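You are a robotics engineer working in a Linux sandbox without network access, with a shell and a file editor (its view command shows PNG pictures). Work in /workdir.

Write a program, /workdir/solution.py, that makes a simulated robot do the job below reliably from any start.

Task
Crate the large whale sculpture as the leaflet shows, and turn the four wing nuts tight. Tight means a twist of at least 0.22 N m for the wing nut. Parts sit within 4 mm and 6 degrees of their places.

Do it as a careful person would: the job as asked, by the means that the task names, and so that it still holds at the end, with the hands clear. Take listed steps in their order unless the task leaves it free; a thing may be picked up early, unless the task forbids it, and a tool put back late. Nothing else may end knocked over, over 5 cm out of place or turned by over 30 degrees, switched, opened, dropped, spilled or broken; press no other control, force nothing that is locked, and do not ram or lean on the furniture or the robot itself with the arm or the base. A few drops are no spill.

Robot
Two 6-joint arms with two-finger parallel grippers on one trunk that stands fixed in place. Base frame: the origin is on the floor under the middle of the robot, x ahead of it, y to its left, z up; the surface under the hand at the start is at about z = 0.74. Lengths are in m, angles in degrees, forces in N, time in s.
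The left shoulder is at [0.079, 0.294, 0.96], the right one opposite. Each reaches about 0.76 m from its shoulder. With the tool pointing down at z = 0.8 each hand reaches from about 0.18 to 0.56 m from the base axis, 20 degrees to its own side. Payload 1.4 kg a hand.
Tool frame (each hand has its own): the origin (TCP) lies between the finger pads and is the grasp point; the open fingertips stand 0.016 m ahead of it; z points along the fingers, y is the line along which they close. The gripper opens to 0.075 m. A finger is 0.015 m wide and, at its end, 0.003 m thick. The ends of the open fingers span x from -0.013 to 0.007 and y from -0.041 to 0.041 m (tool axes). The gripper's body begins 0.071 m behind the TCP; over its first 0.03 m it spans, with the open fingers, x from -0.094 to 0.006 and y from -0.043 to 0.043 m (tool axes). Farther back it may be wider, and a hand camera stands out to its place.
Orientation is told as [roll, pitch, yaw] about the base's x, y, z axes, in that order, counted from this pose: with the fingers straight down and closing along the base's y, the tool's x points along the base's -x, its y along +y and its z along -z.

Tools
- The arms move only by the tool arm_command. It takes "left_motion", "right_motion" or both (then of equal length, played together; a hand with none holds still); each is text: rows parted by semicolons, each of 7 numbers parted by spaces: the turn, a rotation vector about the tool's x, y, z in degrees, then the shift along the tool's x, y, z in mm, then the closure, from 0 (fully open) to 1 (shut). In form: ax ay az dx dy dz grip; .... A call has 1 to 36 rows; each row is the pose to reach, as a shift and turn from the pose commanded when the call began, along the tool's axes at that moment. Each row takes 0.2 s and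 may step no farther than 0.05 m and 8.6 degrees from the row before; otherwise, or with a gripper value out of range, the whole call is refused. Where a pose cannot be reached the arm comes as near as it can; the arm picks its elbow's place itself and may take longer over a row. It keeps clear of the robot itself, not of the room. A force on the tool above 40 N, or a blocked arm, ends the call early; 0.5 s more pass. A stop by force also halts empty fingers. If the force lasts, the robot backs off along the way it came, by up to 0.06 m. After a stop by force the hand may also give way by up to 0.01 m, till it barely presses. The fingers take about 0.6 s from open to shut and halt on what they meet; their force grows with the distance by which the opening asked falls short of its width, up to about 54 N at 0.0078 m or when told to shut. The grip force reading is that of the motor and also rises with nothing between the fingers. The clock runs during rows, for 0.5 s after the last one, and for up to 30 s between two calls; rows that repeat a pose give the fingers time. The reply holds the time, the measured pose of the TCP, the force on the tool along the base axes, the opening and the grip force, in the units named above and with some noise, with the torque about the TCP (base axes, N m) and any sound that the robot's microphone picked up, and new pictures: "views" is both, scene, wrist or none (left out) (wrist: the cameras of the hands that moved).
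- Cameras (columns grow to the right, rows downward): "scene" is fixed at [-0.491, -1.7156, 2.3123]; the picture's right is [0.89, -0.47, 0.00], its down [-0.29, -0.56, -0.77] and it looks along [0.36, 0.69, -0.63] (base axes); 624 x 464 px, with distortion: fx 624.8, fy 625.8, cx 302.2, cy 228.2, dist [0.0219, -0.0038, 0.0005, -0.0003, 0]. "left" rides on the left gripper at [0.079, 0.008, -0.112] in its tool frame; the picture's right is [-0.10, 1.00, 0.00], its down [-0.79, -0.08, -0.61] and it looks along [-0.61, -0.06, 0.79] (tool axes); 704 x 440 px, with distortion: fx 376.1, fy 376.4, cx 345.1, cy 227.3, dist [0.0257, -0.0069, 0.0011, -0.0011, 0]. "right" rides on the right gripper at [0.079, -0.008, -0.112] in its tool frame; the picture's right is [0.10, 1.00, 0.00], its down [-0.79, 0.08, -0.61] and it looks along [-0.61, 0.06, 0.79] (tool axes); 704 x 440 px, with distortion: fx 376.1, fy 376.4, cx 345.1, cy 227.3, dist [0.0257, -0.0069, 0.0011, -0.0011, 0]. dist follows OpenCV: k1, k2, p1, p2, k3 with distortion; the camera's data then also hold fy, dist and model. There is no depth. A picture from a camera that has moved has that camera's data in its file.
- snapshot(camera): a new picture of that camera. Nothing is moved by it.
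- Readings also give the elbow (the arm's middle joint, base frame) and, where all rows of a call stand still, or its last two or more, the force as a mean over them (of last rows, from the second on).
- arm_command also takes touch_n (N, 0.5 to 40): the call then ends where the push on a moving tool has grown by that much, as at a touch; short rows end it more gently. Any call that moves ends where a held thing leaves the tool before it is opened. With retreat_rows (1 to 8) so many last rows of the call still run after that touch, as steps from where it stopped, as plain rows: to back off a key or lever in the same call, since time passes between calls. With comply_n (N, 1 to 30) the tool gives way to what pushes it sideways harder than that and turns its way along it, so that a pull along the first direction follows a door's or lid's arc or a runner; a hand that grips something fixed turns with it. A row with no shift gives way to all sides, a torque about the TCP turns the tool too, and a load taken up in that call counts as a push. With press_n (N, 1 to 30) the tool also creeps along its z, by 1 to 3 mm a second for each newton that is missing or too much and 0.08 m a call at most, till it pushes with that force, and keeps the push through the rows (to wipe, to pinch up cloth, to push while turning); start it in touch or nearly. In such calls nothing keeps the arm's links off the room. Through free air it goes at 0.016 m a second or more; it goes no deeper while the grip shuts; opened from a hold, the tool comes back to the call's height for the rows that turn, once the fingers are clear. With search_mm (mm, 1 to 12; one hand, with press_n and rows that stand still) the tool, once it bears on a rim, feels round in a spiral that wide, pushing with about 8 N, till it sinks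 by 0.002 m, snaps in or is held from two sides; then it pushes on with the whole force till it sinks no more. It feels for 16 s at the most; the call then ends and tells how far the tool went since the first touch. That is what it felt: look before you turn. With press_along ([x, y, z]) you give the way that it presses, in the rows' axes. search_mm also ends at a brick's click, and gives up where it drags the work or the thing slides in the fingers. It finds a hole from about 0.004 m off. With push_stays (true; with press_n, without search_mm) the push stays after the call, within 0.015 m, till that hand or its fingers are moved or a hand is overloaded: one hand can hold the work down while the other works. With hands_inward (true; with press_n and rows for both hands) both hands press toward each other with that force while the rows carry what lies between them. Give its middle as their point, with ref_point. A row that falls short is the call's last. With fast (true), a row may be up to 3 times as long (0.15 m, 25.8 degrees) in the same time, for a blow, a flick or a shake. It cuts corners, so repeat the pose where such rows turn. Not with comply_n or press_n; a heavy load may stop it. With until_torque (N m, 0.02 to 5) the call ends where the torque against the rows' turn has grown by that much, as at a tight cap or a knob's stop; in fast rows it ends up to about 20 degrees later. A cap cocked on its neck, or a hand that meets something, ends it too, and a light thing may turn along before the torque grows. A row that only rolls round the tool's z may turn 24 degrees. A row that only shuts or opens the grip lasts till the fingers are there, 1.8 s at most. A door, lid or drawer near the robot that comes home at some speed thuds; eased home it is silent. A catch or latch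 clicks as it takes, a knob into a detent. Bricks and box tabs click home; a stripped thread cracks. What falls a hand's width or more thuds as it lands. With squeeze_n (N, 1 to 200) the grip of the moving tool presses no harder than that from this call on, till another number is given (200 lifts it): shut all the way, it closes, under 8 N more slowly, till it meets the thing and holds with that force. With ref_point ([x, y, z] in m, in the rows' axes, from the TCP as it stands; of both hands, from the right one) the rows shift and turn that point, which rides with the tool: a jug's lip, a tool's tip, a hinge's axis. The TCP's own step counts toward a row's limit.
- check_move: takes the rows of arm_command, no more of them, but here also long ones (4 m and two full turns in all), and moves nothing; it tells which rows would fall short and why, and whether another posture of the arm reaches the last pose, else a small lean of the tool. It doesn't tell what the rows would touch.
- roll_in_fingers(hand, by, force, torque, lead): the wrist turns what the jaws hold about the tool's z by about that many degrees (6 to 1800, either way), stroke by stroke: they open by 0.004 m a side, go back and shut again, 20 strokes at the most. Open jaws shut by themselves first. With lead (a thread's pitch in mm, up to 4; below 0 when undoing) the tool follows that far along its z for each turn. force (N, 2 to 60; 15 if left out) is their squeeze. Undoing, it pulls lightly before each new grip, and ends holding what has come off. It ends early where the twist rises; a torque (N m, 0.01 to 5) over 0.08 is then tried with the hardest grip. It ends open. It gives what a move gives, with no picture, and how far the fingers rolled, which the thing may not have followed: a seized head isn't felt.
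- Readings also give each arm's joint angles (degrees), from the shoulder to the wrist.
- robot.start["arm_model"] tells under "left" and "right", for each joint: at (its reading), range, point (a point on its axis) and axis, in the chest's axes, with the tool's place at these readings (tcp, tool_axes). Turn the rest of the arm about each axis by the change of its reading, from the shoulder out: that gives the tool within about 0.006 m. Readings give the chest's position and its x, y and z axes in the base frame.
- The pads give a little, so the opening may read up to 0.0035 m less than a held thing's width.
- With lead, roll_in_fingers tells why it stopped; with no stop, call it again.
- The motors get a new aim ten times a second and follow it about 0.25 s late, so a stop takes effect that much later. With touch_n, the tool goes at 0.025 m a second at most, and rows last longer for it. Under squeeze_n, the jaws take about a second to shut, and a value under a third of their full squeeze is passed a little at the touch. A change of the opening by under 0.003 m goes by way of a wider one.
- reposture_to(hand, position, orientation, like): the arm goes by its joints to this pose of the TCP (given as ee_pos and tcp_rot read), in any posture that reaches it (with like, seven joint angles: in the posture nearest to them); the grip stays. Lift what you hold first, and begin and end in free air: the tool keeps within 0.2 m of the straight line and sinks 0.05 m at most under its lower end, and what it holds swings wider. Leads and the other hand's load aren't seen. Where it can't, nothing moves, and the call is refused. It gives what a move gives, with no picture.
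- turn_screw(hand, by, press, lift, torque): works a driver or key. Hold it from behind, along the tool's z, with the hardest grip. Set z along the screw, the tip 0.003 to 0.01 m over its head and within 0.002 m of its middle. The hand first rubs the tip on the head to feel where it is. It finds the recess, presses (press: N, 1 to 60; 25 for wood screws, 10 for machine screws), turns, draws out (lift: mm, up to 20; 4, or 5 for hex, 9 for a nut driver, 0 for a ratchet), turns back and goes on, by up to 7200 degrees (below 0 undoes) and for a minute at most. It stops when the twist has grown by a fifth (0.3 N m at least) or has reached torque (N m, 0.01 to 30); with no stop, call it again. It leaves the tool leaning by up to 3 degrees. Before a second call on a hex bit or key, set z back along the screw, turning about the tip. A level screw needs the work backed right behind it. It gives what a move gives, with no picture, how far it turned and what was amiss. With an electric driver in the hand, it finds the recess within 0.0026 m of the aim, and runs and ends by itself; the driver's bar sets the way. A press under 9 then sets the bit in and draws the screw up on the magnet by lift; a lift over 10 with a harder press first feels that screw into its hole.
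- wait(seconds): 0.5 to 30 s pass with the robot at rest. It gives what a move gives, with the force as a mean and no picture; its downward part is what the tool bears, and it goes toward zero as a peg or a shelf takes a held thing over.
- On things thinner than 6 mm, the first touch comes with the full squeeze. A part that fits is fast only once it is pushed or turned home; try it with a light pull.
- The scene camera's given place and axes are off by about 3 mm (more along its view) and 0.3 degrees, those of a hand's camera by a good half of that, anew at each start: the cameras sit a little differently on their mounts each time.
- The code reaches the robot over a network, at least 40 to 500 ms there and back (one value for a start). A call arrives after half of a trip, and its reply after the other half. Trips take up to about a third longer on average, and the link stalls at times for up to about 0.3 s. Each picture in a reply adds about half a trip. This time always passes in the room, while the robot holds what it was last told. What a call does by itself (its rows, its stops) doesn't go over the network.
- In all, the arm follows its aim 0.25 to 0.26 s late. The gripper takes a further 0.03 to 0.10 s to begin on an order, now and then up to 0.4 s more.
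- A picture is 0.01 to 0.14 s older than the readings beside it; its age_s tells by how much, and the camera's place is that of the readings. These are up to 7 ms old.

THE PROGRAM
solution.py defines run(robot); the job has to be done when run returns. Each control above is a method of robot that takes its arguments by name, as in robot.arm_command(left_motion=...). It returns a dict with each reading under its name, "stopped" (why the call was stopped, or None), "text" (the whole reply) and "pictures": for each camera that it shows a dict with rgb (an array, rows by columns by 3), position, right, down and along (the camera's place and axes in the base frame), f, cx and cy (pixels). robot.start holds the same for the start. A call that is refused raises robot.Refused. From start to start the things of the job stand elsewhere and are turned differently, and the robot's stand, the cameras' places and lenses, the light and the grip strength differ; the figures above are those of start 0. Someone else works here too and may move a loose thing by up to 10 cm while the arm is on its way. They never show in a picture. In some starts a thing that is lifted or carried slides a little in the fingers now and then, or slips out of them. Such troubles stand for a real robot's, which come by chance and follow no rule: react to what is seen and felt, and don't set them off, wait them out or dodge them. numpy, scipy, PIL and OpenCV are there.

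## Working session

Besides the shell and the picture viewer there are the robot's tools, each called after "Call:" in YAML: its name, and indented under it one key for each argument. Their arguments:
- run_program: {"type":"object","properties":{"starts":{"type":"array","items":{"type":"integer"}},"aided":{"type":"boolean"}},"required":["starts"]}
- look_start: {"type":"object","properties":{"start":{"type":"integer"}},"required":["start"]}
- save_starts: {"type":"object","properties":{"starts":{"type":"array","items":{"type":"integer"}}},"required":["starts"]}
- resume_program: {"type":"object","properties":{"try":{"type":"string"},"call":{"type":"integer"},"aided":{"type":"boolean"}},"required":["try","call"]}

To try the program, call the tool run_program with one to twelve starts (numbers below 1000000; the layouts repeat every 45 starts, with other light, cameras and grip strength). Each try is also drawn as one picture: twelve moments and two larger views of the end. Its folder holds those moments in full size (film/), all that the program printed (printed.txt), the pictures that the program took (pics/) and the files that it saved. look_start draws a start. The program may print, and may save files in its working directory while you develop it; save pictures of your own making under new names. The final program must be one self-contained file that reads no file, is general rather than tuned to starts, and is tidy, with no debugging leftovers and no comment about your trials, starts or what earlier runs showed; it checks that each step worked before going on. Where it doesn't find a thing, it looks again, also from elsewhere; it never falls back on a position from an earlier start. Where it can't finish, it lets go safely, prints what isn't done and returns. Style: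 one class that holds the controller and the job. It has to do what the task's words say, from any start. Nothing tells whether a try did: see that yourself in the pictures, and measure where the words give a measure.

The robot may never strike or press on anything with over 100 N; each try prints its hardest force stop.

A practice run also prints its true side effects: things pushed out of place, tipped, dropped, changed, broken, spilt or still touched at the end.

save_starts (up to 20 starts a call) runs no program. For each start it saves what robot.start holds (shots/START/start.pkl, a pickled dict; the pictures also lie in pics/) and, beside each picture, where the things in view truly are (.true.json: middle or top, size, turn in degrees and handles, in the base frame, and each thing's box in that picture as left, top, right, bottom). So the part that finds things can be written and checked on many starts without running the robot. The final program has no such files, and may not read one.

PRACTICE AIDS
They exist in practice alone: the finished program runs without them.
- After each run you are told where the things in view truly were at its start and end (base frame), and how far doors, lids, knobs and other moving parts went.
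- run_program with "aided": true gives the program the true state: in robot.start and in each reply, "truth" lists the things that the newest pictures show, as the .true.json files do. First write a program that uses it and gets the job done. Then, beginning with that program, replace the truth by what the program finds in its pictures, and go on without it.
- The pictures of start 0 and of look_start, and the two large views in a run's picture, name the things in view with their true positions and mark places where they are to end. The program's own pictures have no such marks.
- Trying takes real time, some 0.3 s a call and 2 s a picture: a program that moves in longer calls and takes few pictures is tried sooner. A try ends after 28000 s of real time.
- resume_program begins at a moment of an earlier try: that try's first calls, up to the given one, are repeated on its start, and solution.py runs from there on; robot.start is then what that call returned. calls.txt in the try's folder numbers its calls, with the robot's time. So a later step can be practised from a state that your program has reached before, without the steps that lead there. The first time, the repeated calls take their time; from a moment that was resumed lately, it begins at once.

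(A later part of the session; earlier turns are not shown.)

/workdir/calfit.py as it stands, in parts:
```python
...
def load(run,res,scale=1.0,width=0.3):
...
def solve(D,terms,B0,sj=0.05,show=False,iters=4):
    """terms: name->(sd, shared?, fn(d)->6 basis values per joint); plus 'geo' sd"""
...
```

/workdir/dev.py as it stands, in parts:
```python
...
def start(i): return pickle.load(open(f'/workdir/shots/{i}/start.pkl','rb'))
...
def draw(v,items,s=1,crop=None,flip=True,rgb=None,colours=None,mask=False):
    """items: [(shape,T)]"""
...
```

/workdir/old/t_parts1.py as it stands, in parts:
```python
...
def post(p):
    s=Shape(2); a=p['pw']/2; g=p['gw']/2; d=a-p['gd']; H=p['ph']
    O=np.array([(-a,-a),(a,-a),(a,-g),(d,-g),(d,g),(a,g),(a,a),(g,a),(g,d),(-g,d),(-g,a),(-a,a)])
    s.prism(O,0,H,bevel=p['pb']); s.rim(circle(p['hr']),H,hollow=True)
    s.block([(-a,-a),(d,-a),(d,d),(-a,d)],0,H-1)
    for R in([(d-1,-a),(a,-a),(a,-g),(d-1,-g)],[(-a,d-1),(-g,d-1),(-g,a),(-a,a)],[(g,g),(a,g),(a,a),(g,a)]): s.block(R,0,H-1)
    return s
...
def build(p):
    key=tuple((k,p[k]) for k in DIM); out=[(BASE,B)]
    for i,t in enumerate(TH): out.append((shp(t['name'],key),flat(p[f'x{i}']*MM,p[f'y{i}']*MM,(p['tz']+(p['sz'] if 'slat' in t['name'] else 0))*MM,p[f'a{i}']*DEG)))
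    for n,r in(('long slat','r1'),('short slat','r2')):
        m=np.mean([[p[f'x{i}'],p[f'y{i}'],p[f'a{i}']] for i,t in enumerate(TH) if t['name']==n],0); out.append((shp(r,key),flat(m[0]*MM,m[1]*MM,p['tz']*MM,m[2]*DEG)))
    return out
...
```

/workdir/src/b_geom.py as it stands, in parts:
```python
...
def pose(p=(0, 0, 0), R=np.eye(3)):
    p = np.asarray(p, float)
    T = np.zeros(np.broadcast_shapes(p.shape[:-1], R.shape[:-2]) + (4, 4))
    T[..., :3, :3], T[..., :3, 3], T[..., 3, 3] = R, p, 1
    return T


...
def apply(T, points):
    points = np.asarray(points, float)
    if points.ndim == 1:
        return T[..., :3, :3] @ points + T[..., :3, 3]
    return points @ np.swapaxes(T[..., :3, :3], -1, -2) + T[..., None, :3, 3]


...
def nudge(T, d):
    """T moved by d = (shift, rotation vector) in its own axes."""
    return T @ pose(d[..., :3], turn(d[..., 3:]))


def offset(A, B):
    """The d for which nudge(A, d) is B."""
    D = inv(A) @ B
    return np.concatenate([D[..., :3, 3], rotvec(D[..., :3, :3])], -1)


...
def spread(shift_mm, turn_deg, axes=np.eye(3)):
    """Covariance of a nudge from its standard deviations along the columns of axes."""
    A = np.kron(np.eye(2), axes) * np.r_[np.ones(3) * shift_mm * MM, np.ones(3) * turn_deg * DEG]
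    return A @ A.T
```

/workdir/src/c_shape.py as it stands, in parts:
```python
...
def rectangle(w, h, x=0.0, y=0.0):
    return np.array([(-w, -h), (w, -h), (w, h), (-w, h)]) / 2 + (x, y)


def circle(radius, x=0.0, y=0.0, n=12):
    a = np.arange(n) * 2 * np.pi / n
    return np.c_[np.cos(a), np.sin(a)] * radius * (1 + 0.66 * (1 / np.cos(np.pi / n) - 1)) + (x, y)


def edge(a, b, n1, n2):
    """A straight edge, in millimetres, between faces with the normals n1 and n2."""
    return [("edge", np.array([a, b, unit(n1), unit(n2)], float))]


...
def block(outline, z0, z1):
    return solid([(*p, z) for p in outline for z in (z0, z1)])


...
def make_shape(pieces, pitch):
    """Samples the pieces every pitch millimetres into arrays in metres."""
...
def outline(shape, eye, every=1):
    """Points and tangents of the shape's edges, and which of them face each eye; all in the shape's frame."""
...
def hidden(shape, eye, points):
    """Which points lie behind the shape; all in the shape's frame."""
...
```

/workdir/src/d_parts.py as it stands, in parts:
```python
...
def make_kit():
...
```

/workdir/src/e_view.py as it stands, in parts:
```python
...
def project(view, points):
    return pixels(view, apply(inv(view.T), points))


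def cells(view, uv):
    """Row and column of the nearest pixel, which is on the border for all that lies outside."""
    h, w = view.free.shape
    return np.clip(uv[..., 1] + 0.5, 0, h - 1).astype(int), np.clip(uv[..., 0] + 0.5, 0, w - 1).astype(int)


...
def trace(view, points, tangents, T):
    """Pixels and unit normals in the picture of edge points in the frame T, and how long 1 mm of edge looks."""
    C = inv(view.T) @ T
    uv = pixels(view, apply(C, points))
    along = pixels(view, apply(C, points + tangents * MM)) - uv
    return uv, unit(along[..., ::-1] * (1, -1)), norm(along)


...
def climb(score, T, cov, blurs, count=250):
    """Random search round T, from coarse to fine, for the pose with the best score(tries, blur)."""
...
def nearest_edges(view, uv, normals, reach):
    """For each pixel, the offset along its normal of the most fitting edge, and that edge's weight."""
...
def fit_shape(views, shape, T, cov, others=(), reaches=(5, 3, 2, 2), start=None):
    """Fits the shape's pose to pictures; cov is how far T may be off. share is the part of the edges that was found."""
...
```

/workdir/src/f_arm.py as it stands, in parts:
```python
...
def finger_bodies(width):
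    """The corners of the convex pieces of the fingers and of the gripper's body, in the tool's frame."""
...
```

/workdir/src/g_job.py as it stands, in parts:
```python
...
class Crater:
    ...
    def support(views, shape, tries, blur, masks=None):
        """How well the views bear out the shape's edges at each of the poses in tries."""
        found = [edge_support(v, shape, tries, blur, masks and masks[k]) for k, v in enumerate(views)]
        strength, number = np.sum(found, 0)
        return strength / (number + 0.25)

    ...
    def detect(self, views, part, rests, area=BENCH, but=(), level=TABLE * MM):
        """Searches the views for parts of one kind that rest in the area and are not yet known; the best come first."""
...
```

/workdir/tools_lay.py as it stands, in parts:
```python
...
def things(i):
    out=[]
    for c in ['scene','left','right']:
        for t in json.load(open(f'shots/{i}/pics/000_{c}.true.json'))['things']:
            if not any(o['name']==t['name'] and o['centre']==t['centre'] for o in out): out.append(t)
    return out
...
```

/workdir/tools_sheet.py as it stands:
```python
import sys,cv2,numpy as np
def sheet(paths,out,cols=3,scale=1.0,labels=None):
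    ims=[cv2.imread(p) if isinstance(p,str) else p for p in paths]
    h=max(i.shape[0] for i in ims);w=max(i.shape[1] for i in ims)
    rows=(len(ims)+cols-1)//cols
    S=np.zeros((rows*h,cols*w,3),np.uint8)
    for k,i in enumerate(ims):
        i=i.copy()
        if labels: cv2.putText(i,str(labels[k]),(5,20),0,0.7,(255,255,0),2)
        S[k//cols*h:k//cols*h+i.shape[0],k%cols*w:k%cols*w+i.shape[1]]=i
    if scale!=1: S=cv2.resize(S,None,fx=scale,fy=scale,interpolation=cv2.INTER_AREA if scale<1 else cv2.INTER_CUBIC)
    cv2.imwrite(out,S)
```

View /workdir/tmp/a.png

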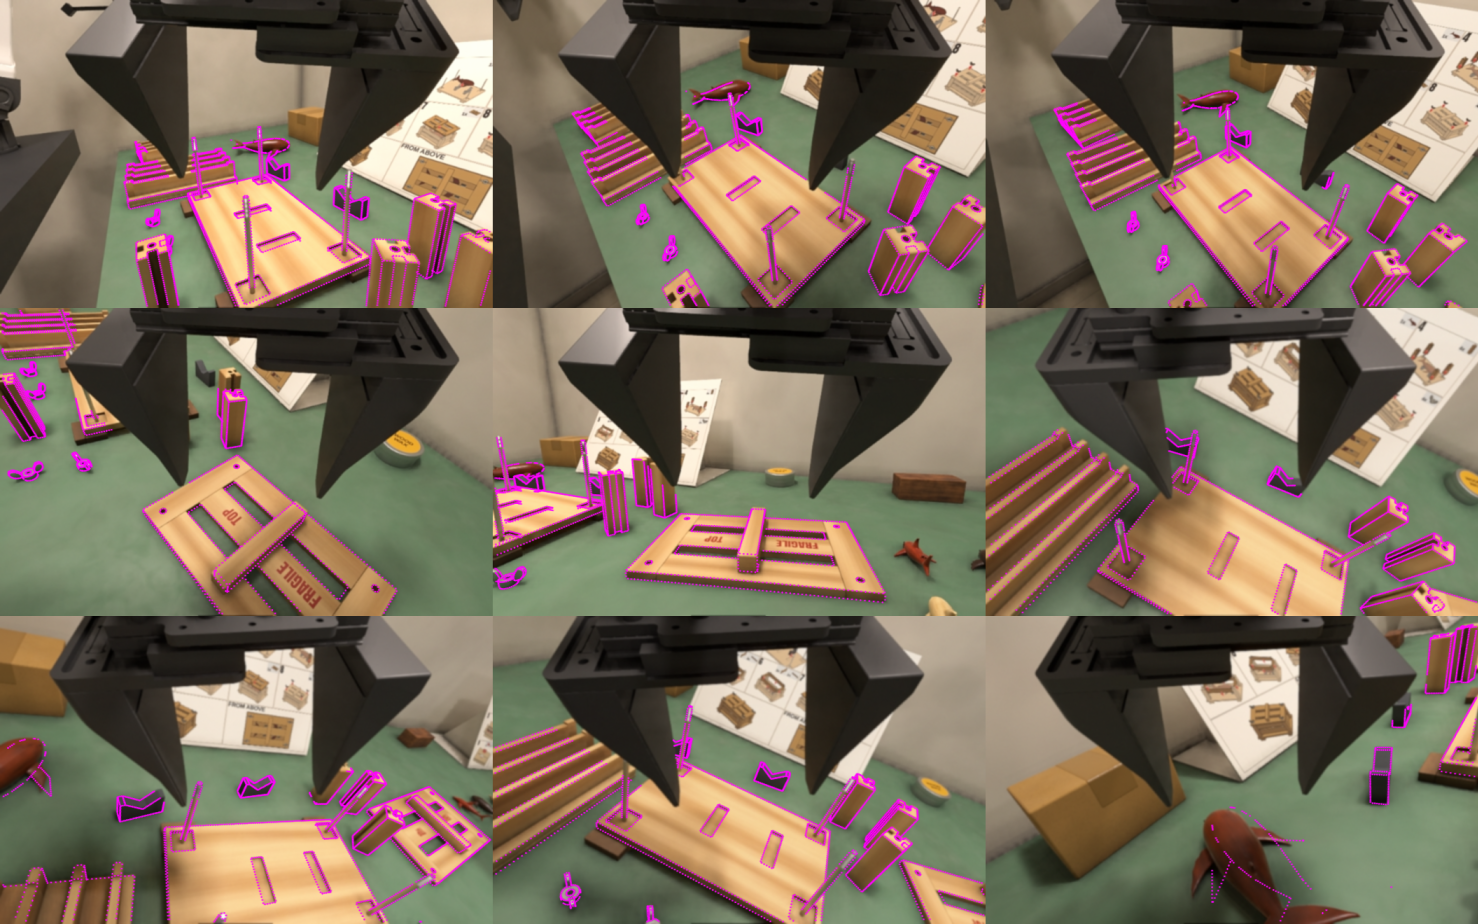

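```bash
cd /workdir && cat > t_d2.py <<'E'
from dev import *
J,V=pickle.load(open('tmp/J7b.pkl','rb'))
views=[V[k] for k in (4,6,14,41,44,53,57,64,76,85,94)]
kit=J.kit
J.things=J.things[:5]
op=Crater.plausible
def pl(self,*a):
    t=time.time(); r=op(self,*a); print('plausible',len(r),round(time.time()-t,2)); 
    H=np.histogram2d(r[:,0,3],r[:,1,3],[np.arange(-.4,.31,.05),np.arange(-.65,.61,.05)])[0]; print((H/100).round().astype(int))
    return r[:0]
Crater.plausible=pl
J.detect(views,kit.post,kit.post.rests[:2])
E
python t_d2.py
```

```text
plausible 347119 6.17
[[ 0  0  0  0  0  0  0  0  0  0  0  0  0  0  0  0  0  0  0  0  0  0  0  0  0]
 [ 0  0  0  0  0  0  0  0  0  0  0  0  2 25 50 77 80 74 80 80 74 77 76 73 63]
 [ 0  0  0  0  0  0  0  0  0  0  0  3 63 81 77 82 82 77 81 82 77 82 82 77 67]
 [ 0  0  0  0  0  0  0  0  0  0  0 22 57 47 44 47 47 45 48 49 46 50 53 58 68]
 [ 0  0  0  0  0  0  0  0  0  0 12 27  0  0  0  0  0  0  0  0  0  0  5 41 66]
 [ 0  0  0  0  0  0  0  0  0  0 10 12  0  0  0  0  0  0  0  0  0  0  0 19 25]
 [ 0  0  0  0  0  0  0  0  0  0  0  0  0  0  0  0  0  0  0  0  0  0  0  0  0]
 [ 0  0  0  0  0  0  0  0  0  0  0  0  0  0  0  0  0  0  0  0  0  0  0  0  0]
 [ 0  0  0  0  0  0  0  0  5 15  0  0  0  0  0  0  0  0  0  0  0  1  5  3 22]
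 [ 0  0  2  1  0  0  0  0  3  7  0  0  0  0  0  0  0  0  0  0  0  0  0 38 58]
 [ 0  0  0  0  0  0  0  0 30 14  2  0  0  0  0  0  0  0  0  0  1  0  0  1 19]
 [ 0  0  0  0  0  0  0  0  0 16  2  0  0  0  0  0  0  0  0  4  5  0  0  0 31]
 [ 0  0  0  0  0  0  0  0  0  0  0  0  0  0  0  0  0  0  0  0  0  0 22 32 50]
 [ 0  0  0  0  0  0  0  0  0  6 48 45 40 13 33 32 13 12  0  0  0  0  4 46 50]]
plausible 834802 8.83
[[  0   0   0   0   0   0   0   0   0   0   0   0   1  16  45  81 109 133 146 147 147 147 147 144  87]
 [  0   0   0   0   0   0   0   0   0   0   0   0  35  91 138 171 194 204 205 205 206 205 206 203 126]
 [  0   0   0   0   0   0   0   0   0   0   0   7  76 144 186 187 189 189 187 188 188 188 189 186 118]
 [  0   0   0   0   0   0   0   0   0   0   1  20  42  82  86  87  89  89  89  91  91  91  93 102  76]
 [  0   0   0   0   0   0   0   0   0   0  11  18  11   0   0   0   2   6   4   1   0   0   0  13  23]
 [  0   0   0   0   0   0   0   0   0   0   9   8   5   0   0   0   0   0   0   0   0   0   0   2   9]
 [  0   0   0   0   0   0   0   0   0   0   0   0   0   0   0   0   0   0   0   0   0   0   0   0   1]
 [  0   0   0   0   0   0   0   0   0   0   0   0   0   0   0   0   0   0   0   0   0   0   0   0   1]
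 [  0   0   0   0   0   0   0   0   0   0   0   0   0   0   0   0   0   0   0   0   0   0   0   7  10]
 [  1   0   0   0   0   0   0   1   0   0   0   0   0   0   0   0   0   0   0   1   1   0   0  13  17]
 [  2   0   0   0   1   0   0   0   3   7   2   0   1   1   0   0   0   0   0   7  17   2   0   5  14]
 [  2   0   0   0   0   0   0   0   1   5   1   2   2   4   0   0   0   0   0  13  15   0   0   0  11]
 [  0   0   0   0   0   0   0   0   0   2   3   4   3   2   0   0   0   0   0  11  11   0   0  16  25]
 [  0   0   0   0   0   0   0   0   0   9  17  24  21  19  12   6   2   0   0   2   0   0   0  21  16]]
```

```bash
cd /workdir && cat > t_f.py <<'E'
from dev import *
class Fake:
    class Refused(Exception): pass
    def __init__(s,o): s.start=o
ims=[]
for i in (0,3,7,12):
    J=Crater(Fake(start(i)))
    for arm in J.arms:
        v=arm.lens; v.T=arm.mount
        im=np.ascontiguousarray(np.clip(v.smooth*1.3,0,255).astype(np.uint8)[...,::-1]); s=5
        B=finger_bodies(arm.width)
        row=[]
        for b in B[:2]:
            uv=project(v,b); c=project(v,b[:4].mean(0)).round().astype(int)
            x0,y0=c[0]-35,c[1]-15
            cr=cv2.resize(im[y0:y0+70,x0:x0+70],None,fx=s,fy=s,interpolation=cv2.INTER_CUBIC)
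            for u in uv: cv2.circle(cr,tuple(((u-(x0,y0)+.5)*s).round().astype(int)),2,(255,0,255),-1)
            ims.append(cr)
        print(i,arm.name,v.free.shape,v.f,arm.mount[:3,3]/MM,arm.width)
sheet(ims,'tmp/a.png',4)
E
python t_f.py
```

```text
0 left (440, 704) [376.1 376.4] [  78.9473    6.4867 -113.4509] 0.075
0 right (440, 704) [376.1 376.4] [  78.3202   -8.1441 -112.2534] 0.0751
3 left (440, 704) [376.1 376.4] [  79.6056    7.0557 -113.4822] 0.0751
3 right (440, 704) [376.1 376.4] [  78.8151   -8.2632 -112.3855] 0.0751
7 left (440, 704) [376.1 376.4] [  78.5275    6.6743 -113.4467] 0.0751
7 right (440, 704) [376.1 376.4] [  78.0307   -7.585  -112.3996] 0.075
12 left (440, 704) [376.1 376.4] [  78.4051    8.7142 -113.522 ] 0.0751
12 right (440, 704) [376.1 376.4] [  80.778    -7.3919 -111.4325] 0.0751
```

View /workdir/tmp/a.png

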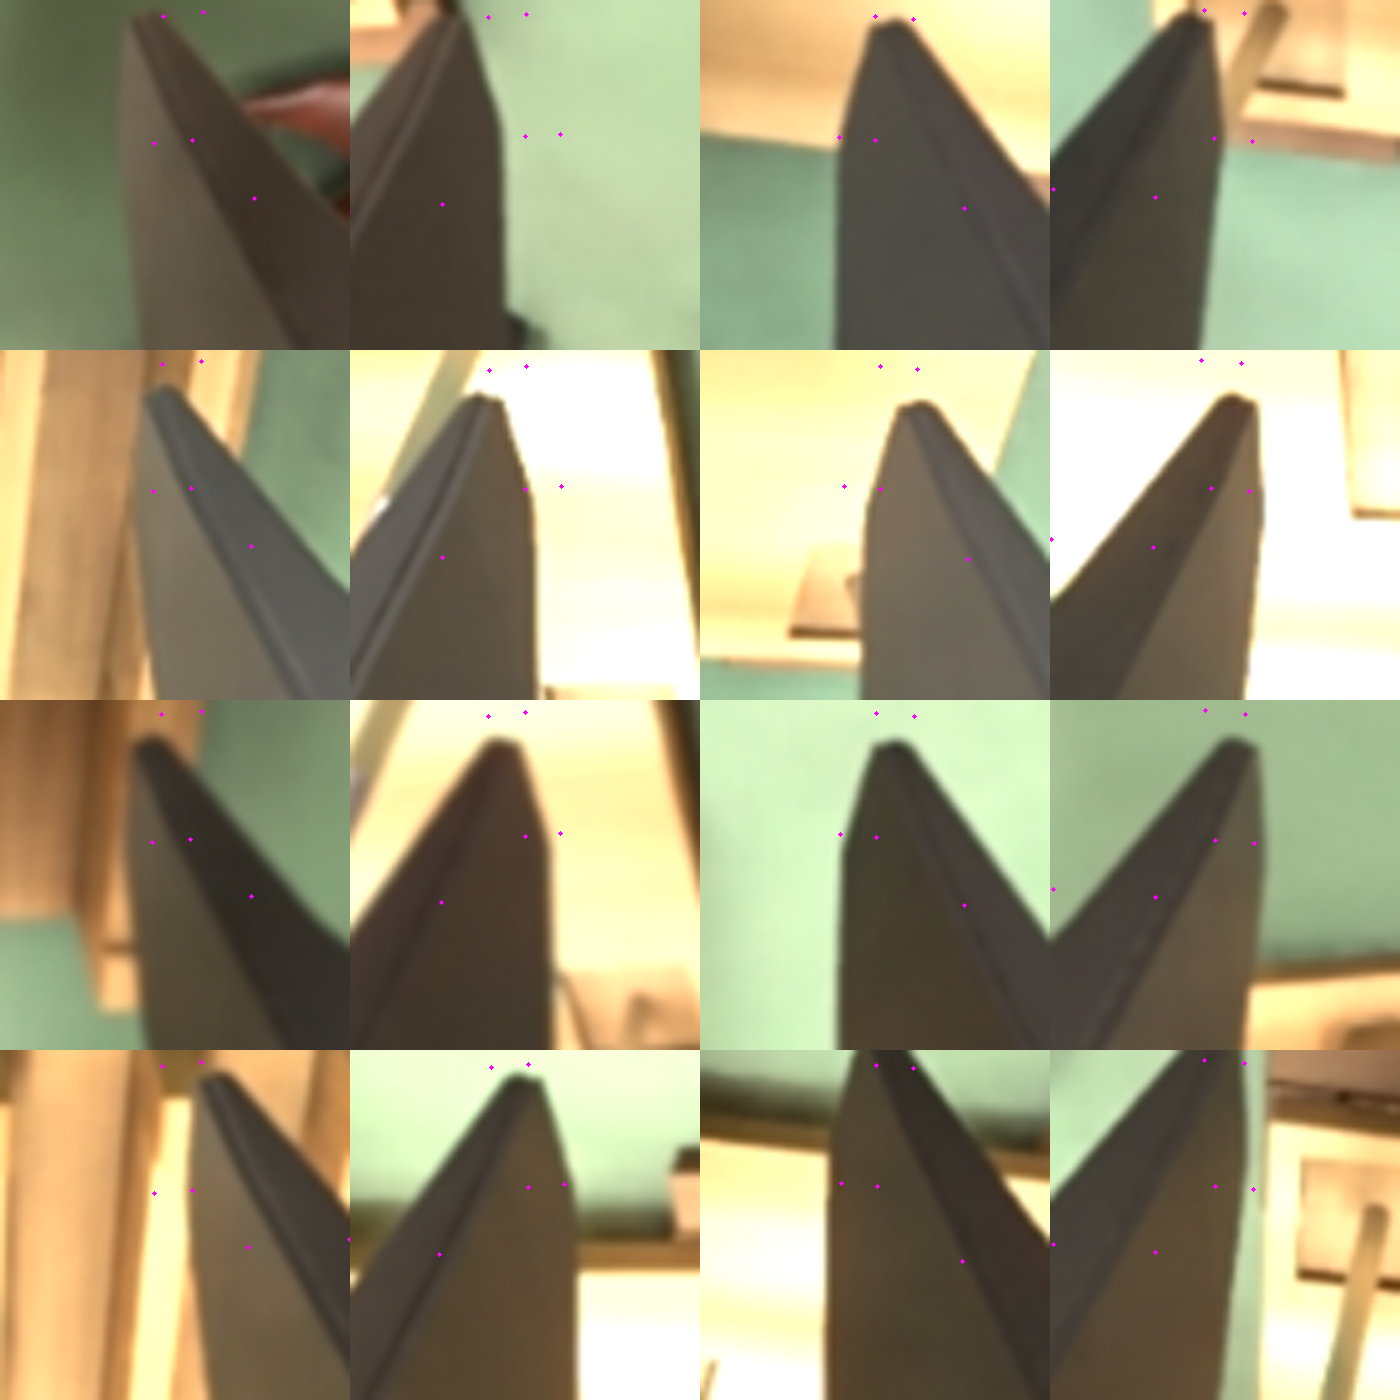

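```bash
cd /workdir && cat > ba.py <<'E'
from dev import *
def bundle(views,build,par,sig,camsig=(5,2),reaches=(4,3,2,2,2),verbose=True,gain=1.3):
    """views with .T (and optional .group); build(par)->[(shape,pose)] or {group:[(shape,pose)]}"""
    names=list(sig); n=len(names); p0=dict(par); par=dict(par); T0=[v.T for v in views]; I=np.eye(4)
    pri=np.linalg.inv(spread(*camsig))
    for reach in reaches:
        allparts=build(par); allalts=[build({**par,k:par[k]+1e-3}) for k in names]
        H=np.diag([1/sig[k]**2 for k in names]); g=np.array([(p0[k]-par[k])/sig[k]**2 for k in names]); store=[];tot=0;cnt=0
        for v,Ta in zip(views,T0):
            pick=(lambda a:a[v.group]) if isinstance(allparts,dict) else (lambda a:a)
            parts=pick(allparts); eye=v.T[:3,3]
            def raw(parts):
                L=[outline(s,apply(inv(P),eye)) for s,P in parts]
                return np.vstack([apply(P,a[0]) for a,(s,P) in zip(L,parts)]),np.vstack([a[1]@P[:3,:3].T for a,(s,P) in zip(L,parts)]),np.concatenate([a[2] for a in L])
            X,tan,fac=raw(parts); idx=np.flatnonzero(fac&(v.free[cells(v,project(v,X))]>0)&(apply(inv(v.T),X)[:,2]>0.02))
            for s,P in parts: idx=idx[~hidden(s,apply(inv(P),eye),apply(inv(P),X[idx]))]
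            if len(idx)<5: store.append(None); continue
            D=[]
            for a in allalts:
                Y=raw(pick(a))[0]; D.append((Y[idx]-X[idx])/1e-3 if Y.shape==X.shape else np.zeros((len(idx),3)))
            X,tan=X[idx],tan[idx]
            uv,nr,ln=trace(v,X,tan,I); gap,wt=nearest_edges(v,uv,nr,reach)
            C=apply(inv(v.T),X); gc=np.c_[nr*v.f,-(nr*v.f*C[:,:2]).sum(1)/C[:,2]]/C[:,2:]
            Jc=-np.c_[gc,np.cross(C,gc)]; gw=gc@v.T[:3,:3].T
            Jp=np.stack([np.clip((d*gw).sum(1),-500,500) for d in D],1) if n else np.zeros((len(idx),0))
            w=np.minimum(ln/1.5,1)*wt/(1+(gap/(0.35*reach))**2)**2
            Hcc=Jc.T@(Jc*w[:,None])+pri; Hcp=Jc.T@(Jp*w[:,None]); gcv=Jc.T@(w*gap)-pri@offset(Ta,v.T)
            Hi=np.linalg.inv(Hcc); H+=Jp.T@(Jp*w[:,None])-Hcp.T@Hi@Hcp; g+=Jp.T@(w*gap)-Hcp.T@Hi@gcv
            store.append((Hi,Hcp,gcv)); tot+=(w*gap**2).sum();cnt+=w.sum()
        d=np.linalg.solve(H,g) if n else np.zeros(0)
        for k,x in zip(names,d): par[k]+=x*gain
        for v,s in zip(views,store):
            if s: v.T=nudge(v.T,gain*s[0]@(s[2]-s[1]@d))
        if verbose: print('rms %.3f n %.0f'%(np.sqrt(tot/cnt),cnt),end='; ')
    sd=np.sqrt(np.diag(np.linalg.inv(H)))
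    if verbose: print('\n',{k:(round(float(par[k]),2),round(float(s),2)) for k,s in zip(names,sd)})
    return par
E
cat > t_f.py <<'E'
from ba import *
class Fake:
    class Refused(Exception): pass
    def __init__(s,o): s.start=o
import __main__
K=make_kit(); 
import dev; dev.make_kit=lambda:K
def tips(p):
    pieces=[]
    for s in (1,-1):
        line=np.array([(p['xo'],p['to'],-10),(p['xa'],p['ta'],p['za']),(p['xa'],0,16),(p['xb'],0,16),(p['xc'],0,-10)])
        line[:,1]=s*(37.5+line[:,1])
        pieces+=[q for a,b in zip(line,line[1:]) for q in edge(a,b,EX,-EZ)]
    return make_shape(pieces+block(rectangle(1,1),-200,-199),1.5)
par=dict(xo=7,to=7,xa=6.5,ta=2.0,za=16,xb=-5,xc=-29)
views=[];mounts=[]
for i in range(45):
    J=Crater(Fake(start(i)))
    for arm in J.arms:
        v=arm.lens; v.T=arm.mount; v.name=arm.name
        sh=tips(par)
        T=climb(lambda t,b:J.support([v],sh,t,b),pose(),spread(2.2,0.01),(6,4,2,1))[0]
        f=fit_shape([v],sh,pose(),spread(2.2,0.01),(),(4,3,2),T)
        v.T=inv(f.T)@v.T; mounts.append(arm.mount); v.slopes={}
        v.smooth=v.smooth[:260].copy(); v.free=v.free[:260].copy(); v.free[-3:]=0
        views.append(v)
par=bundle(views,lambda p:[(tips(p),pose())],par,dict(to=2,ta=1,za=1,xb=2,xc=4),(2,0.02))
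sh=tips(par)
for name in('left','right'):
    D=np.array([(v.T[:3,3],m[:3,3]) for v,m in zip(views,mounts) if v.name==name])/MM
    print(name,'true',D[:,0].mean(0),D[:,0].std(0),'given',D[:,1].mean(0),D[:,1].std(0),'diff',(D[:,0]-D[:,1]).std(0))
print(np.sort([fit_shape([v],sh,pose(),spread(1,0.01),(),(2,2)).share for v in views])[:10])
sheet([draw(v,[(sh,pose())],3,(210,145,480,240),False) for v in views[:4]],'tmp/a.png',1)
E
python t_f.py
```

```text
rms 0.381 n 6346; rms 0.223 n 6582; rms 0.185 n 6329; rms 0.184 n 6334; rms 0.183 n 6336; 
 {'to': (7.14, 0.05), 'ta': (2.8, 0.03), 'za': (16.63, 0.17), 'xb': (-4.49, 0.11), 'xc': (-26.96, 0.18)}
left true [  79.6412    7.801  -111.716 ] [1.3745 1.1768 1.9646] given [  79.0501    7.7364 -113.413 ] [0.7895 0.7542 0.1721] diff [1.6179 1.4564 1.9813]
right true [  79.4068   -7.4406 -111.2395] [1.557  1.075  1.8295] given [  79.0314   -7.8286 -112.2572] [0.6161 0.6316 0.2027] diff [1.5402 1.1097 1.8351]
[0.8874 0.9002 0.9121 0.9262 0.9285 0.9396 0.9443 0.9518 0.9556 0.9601]
```

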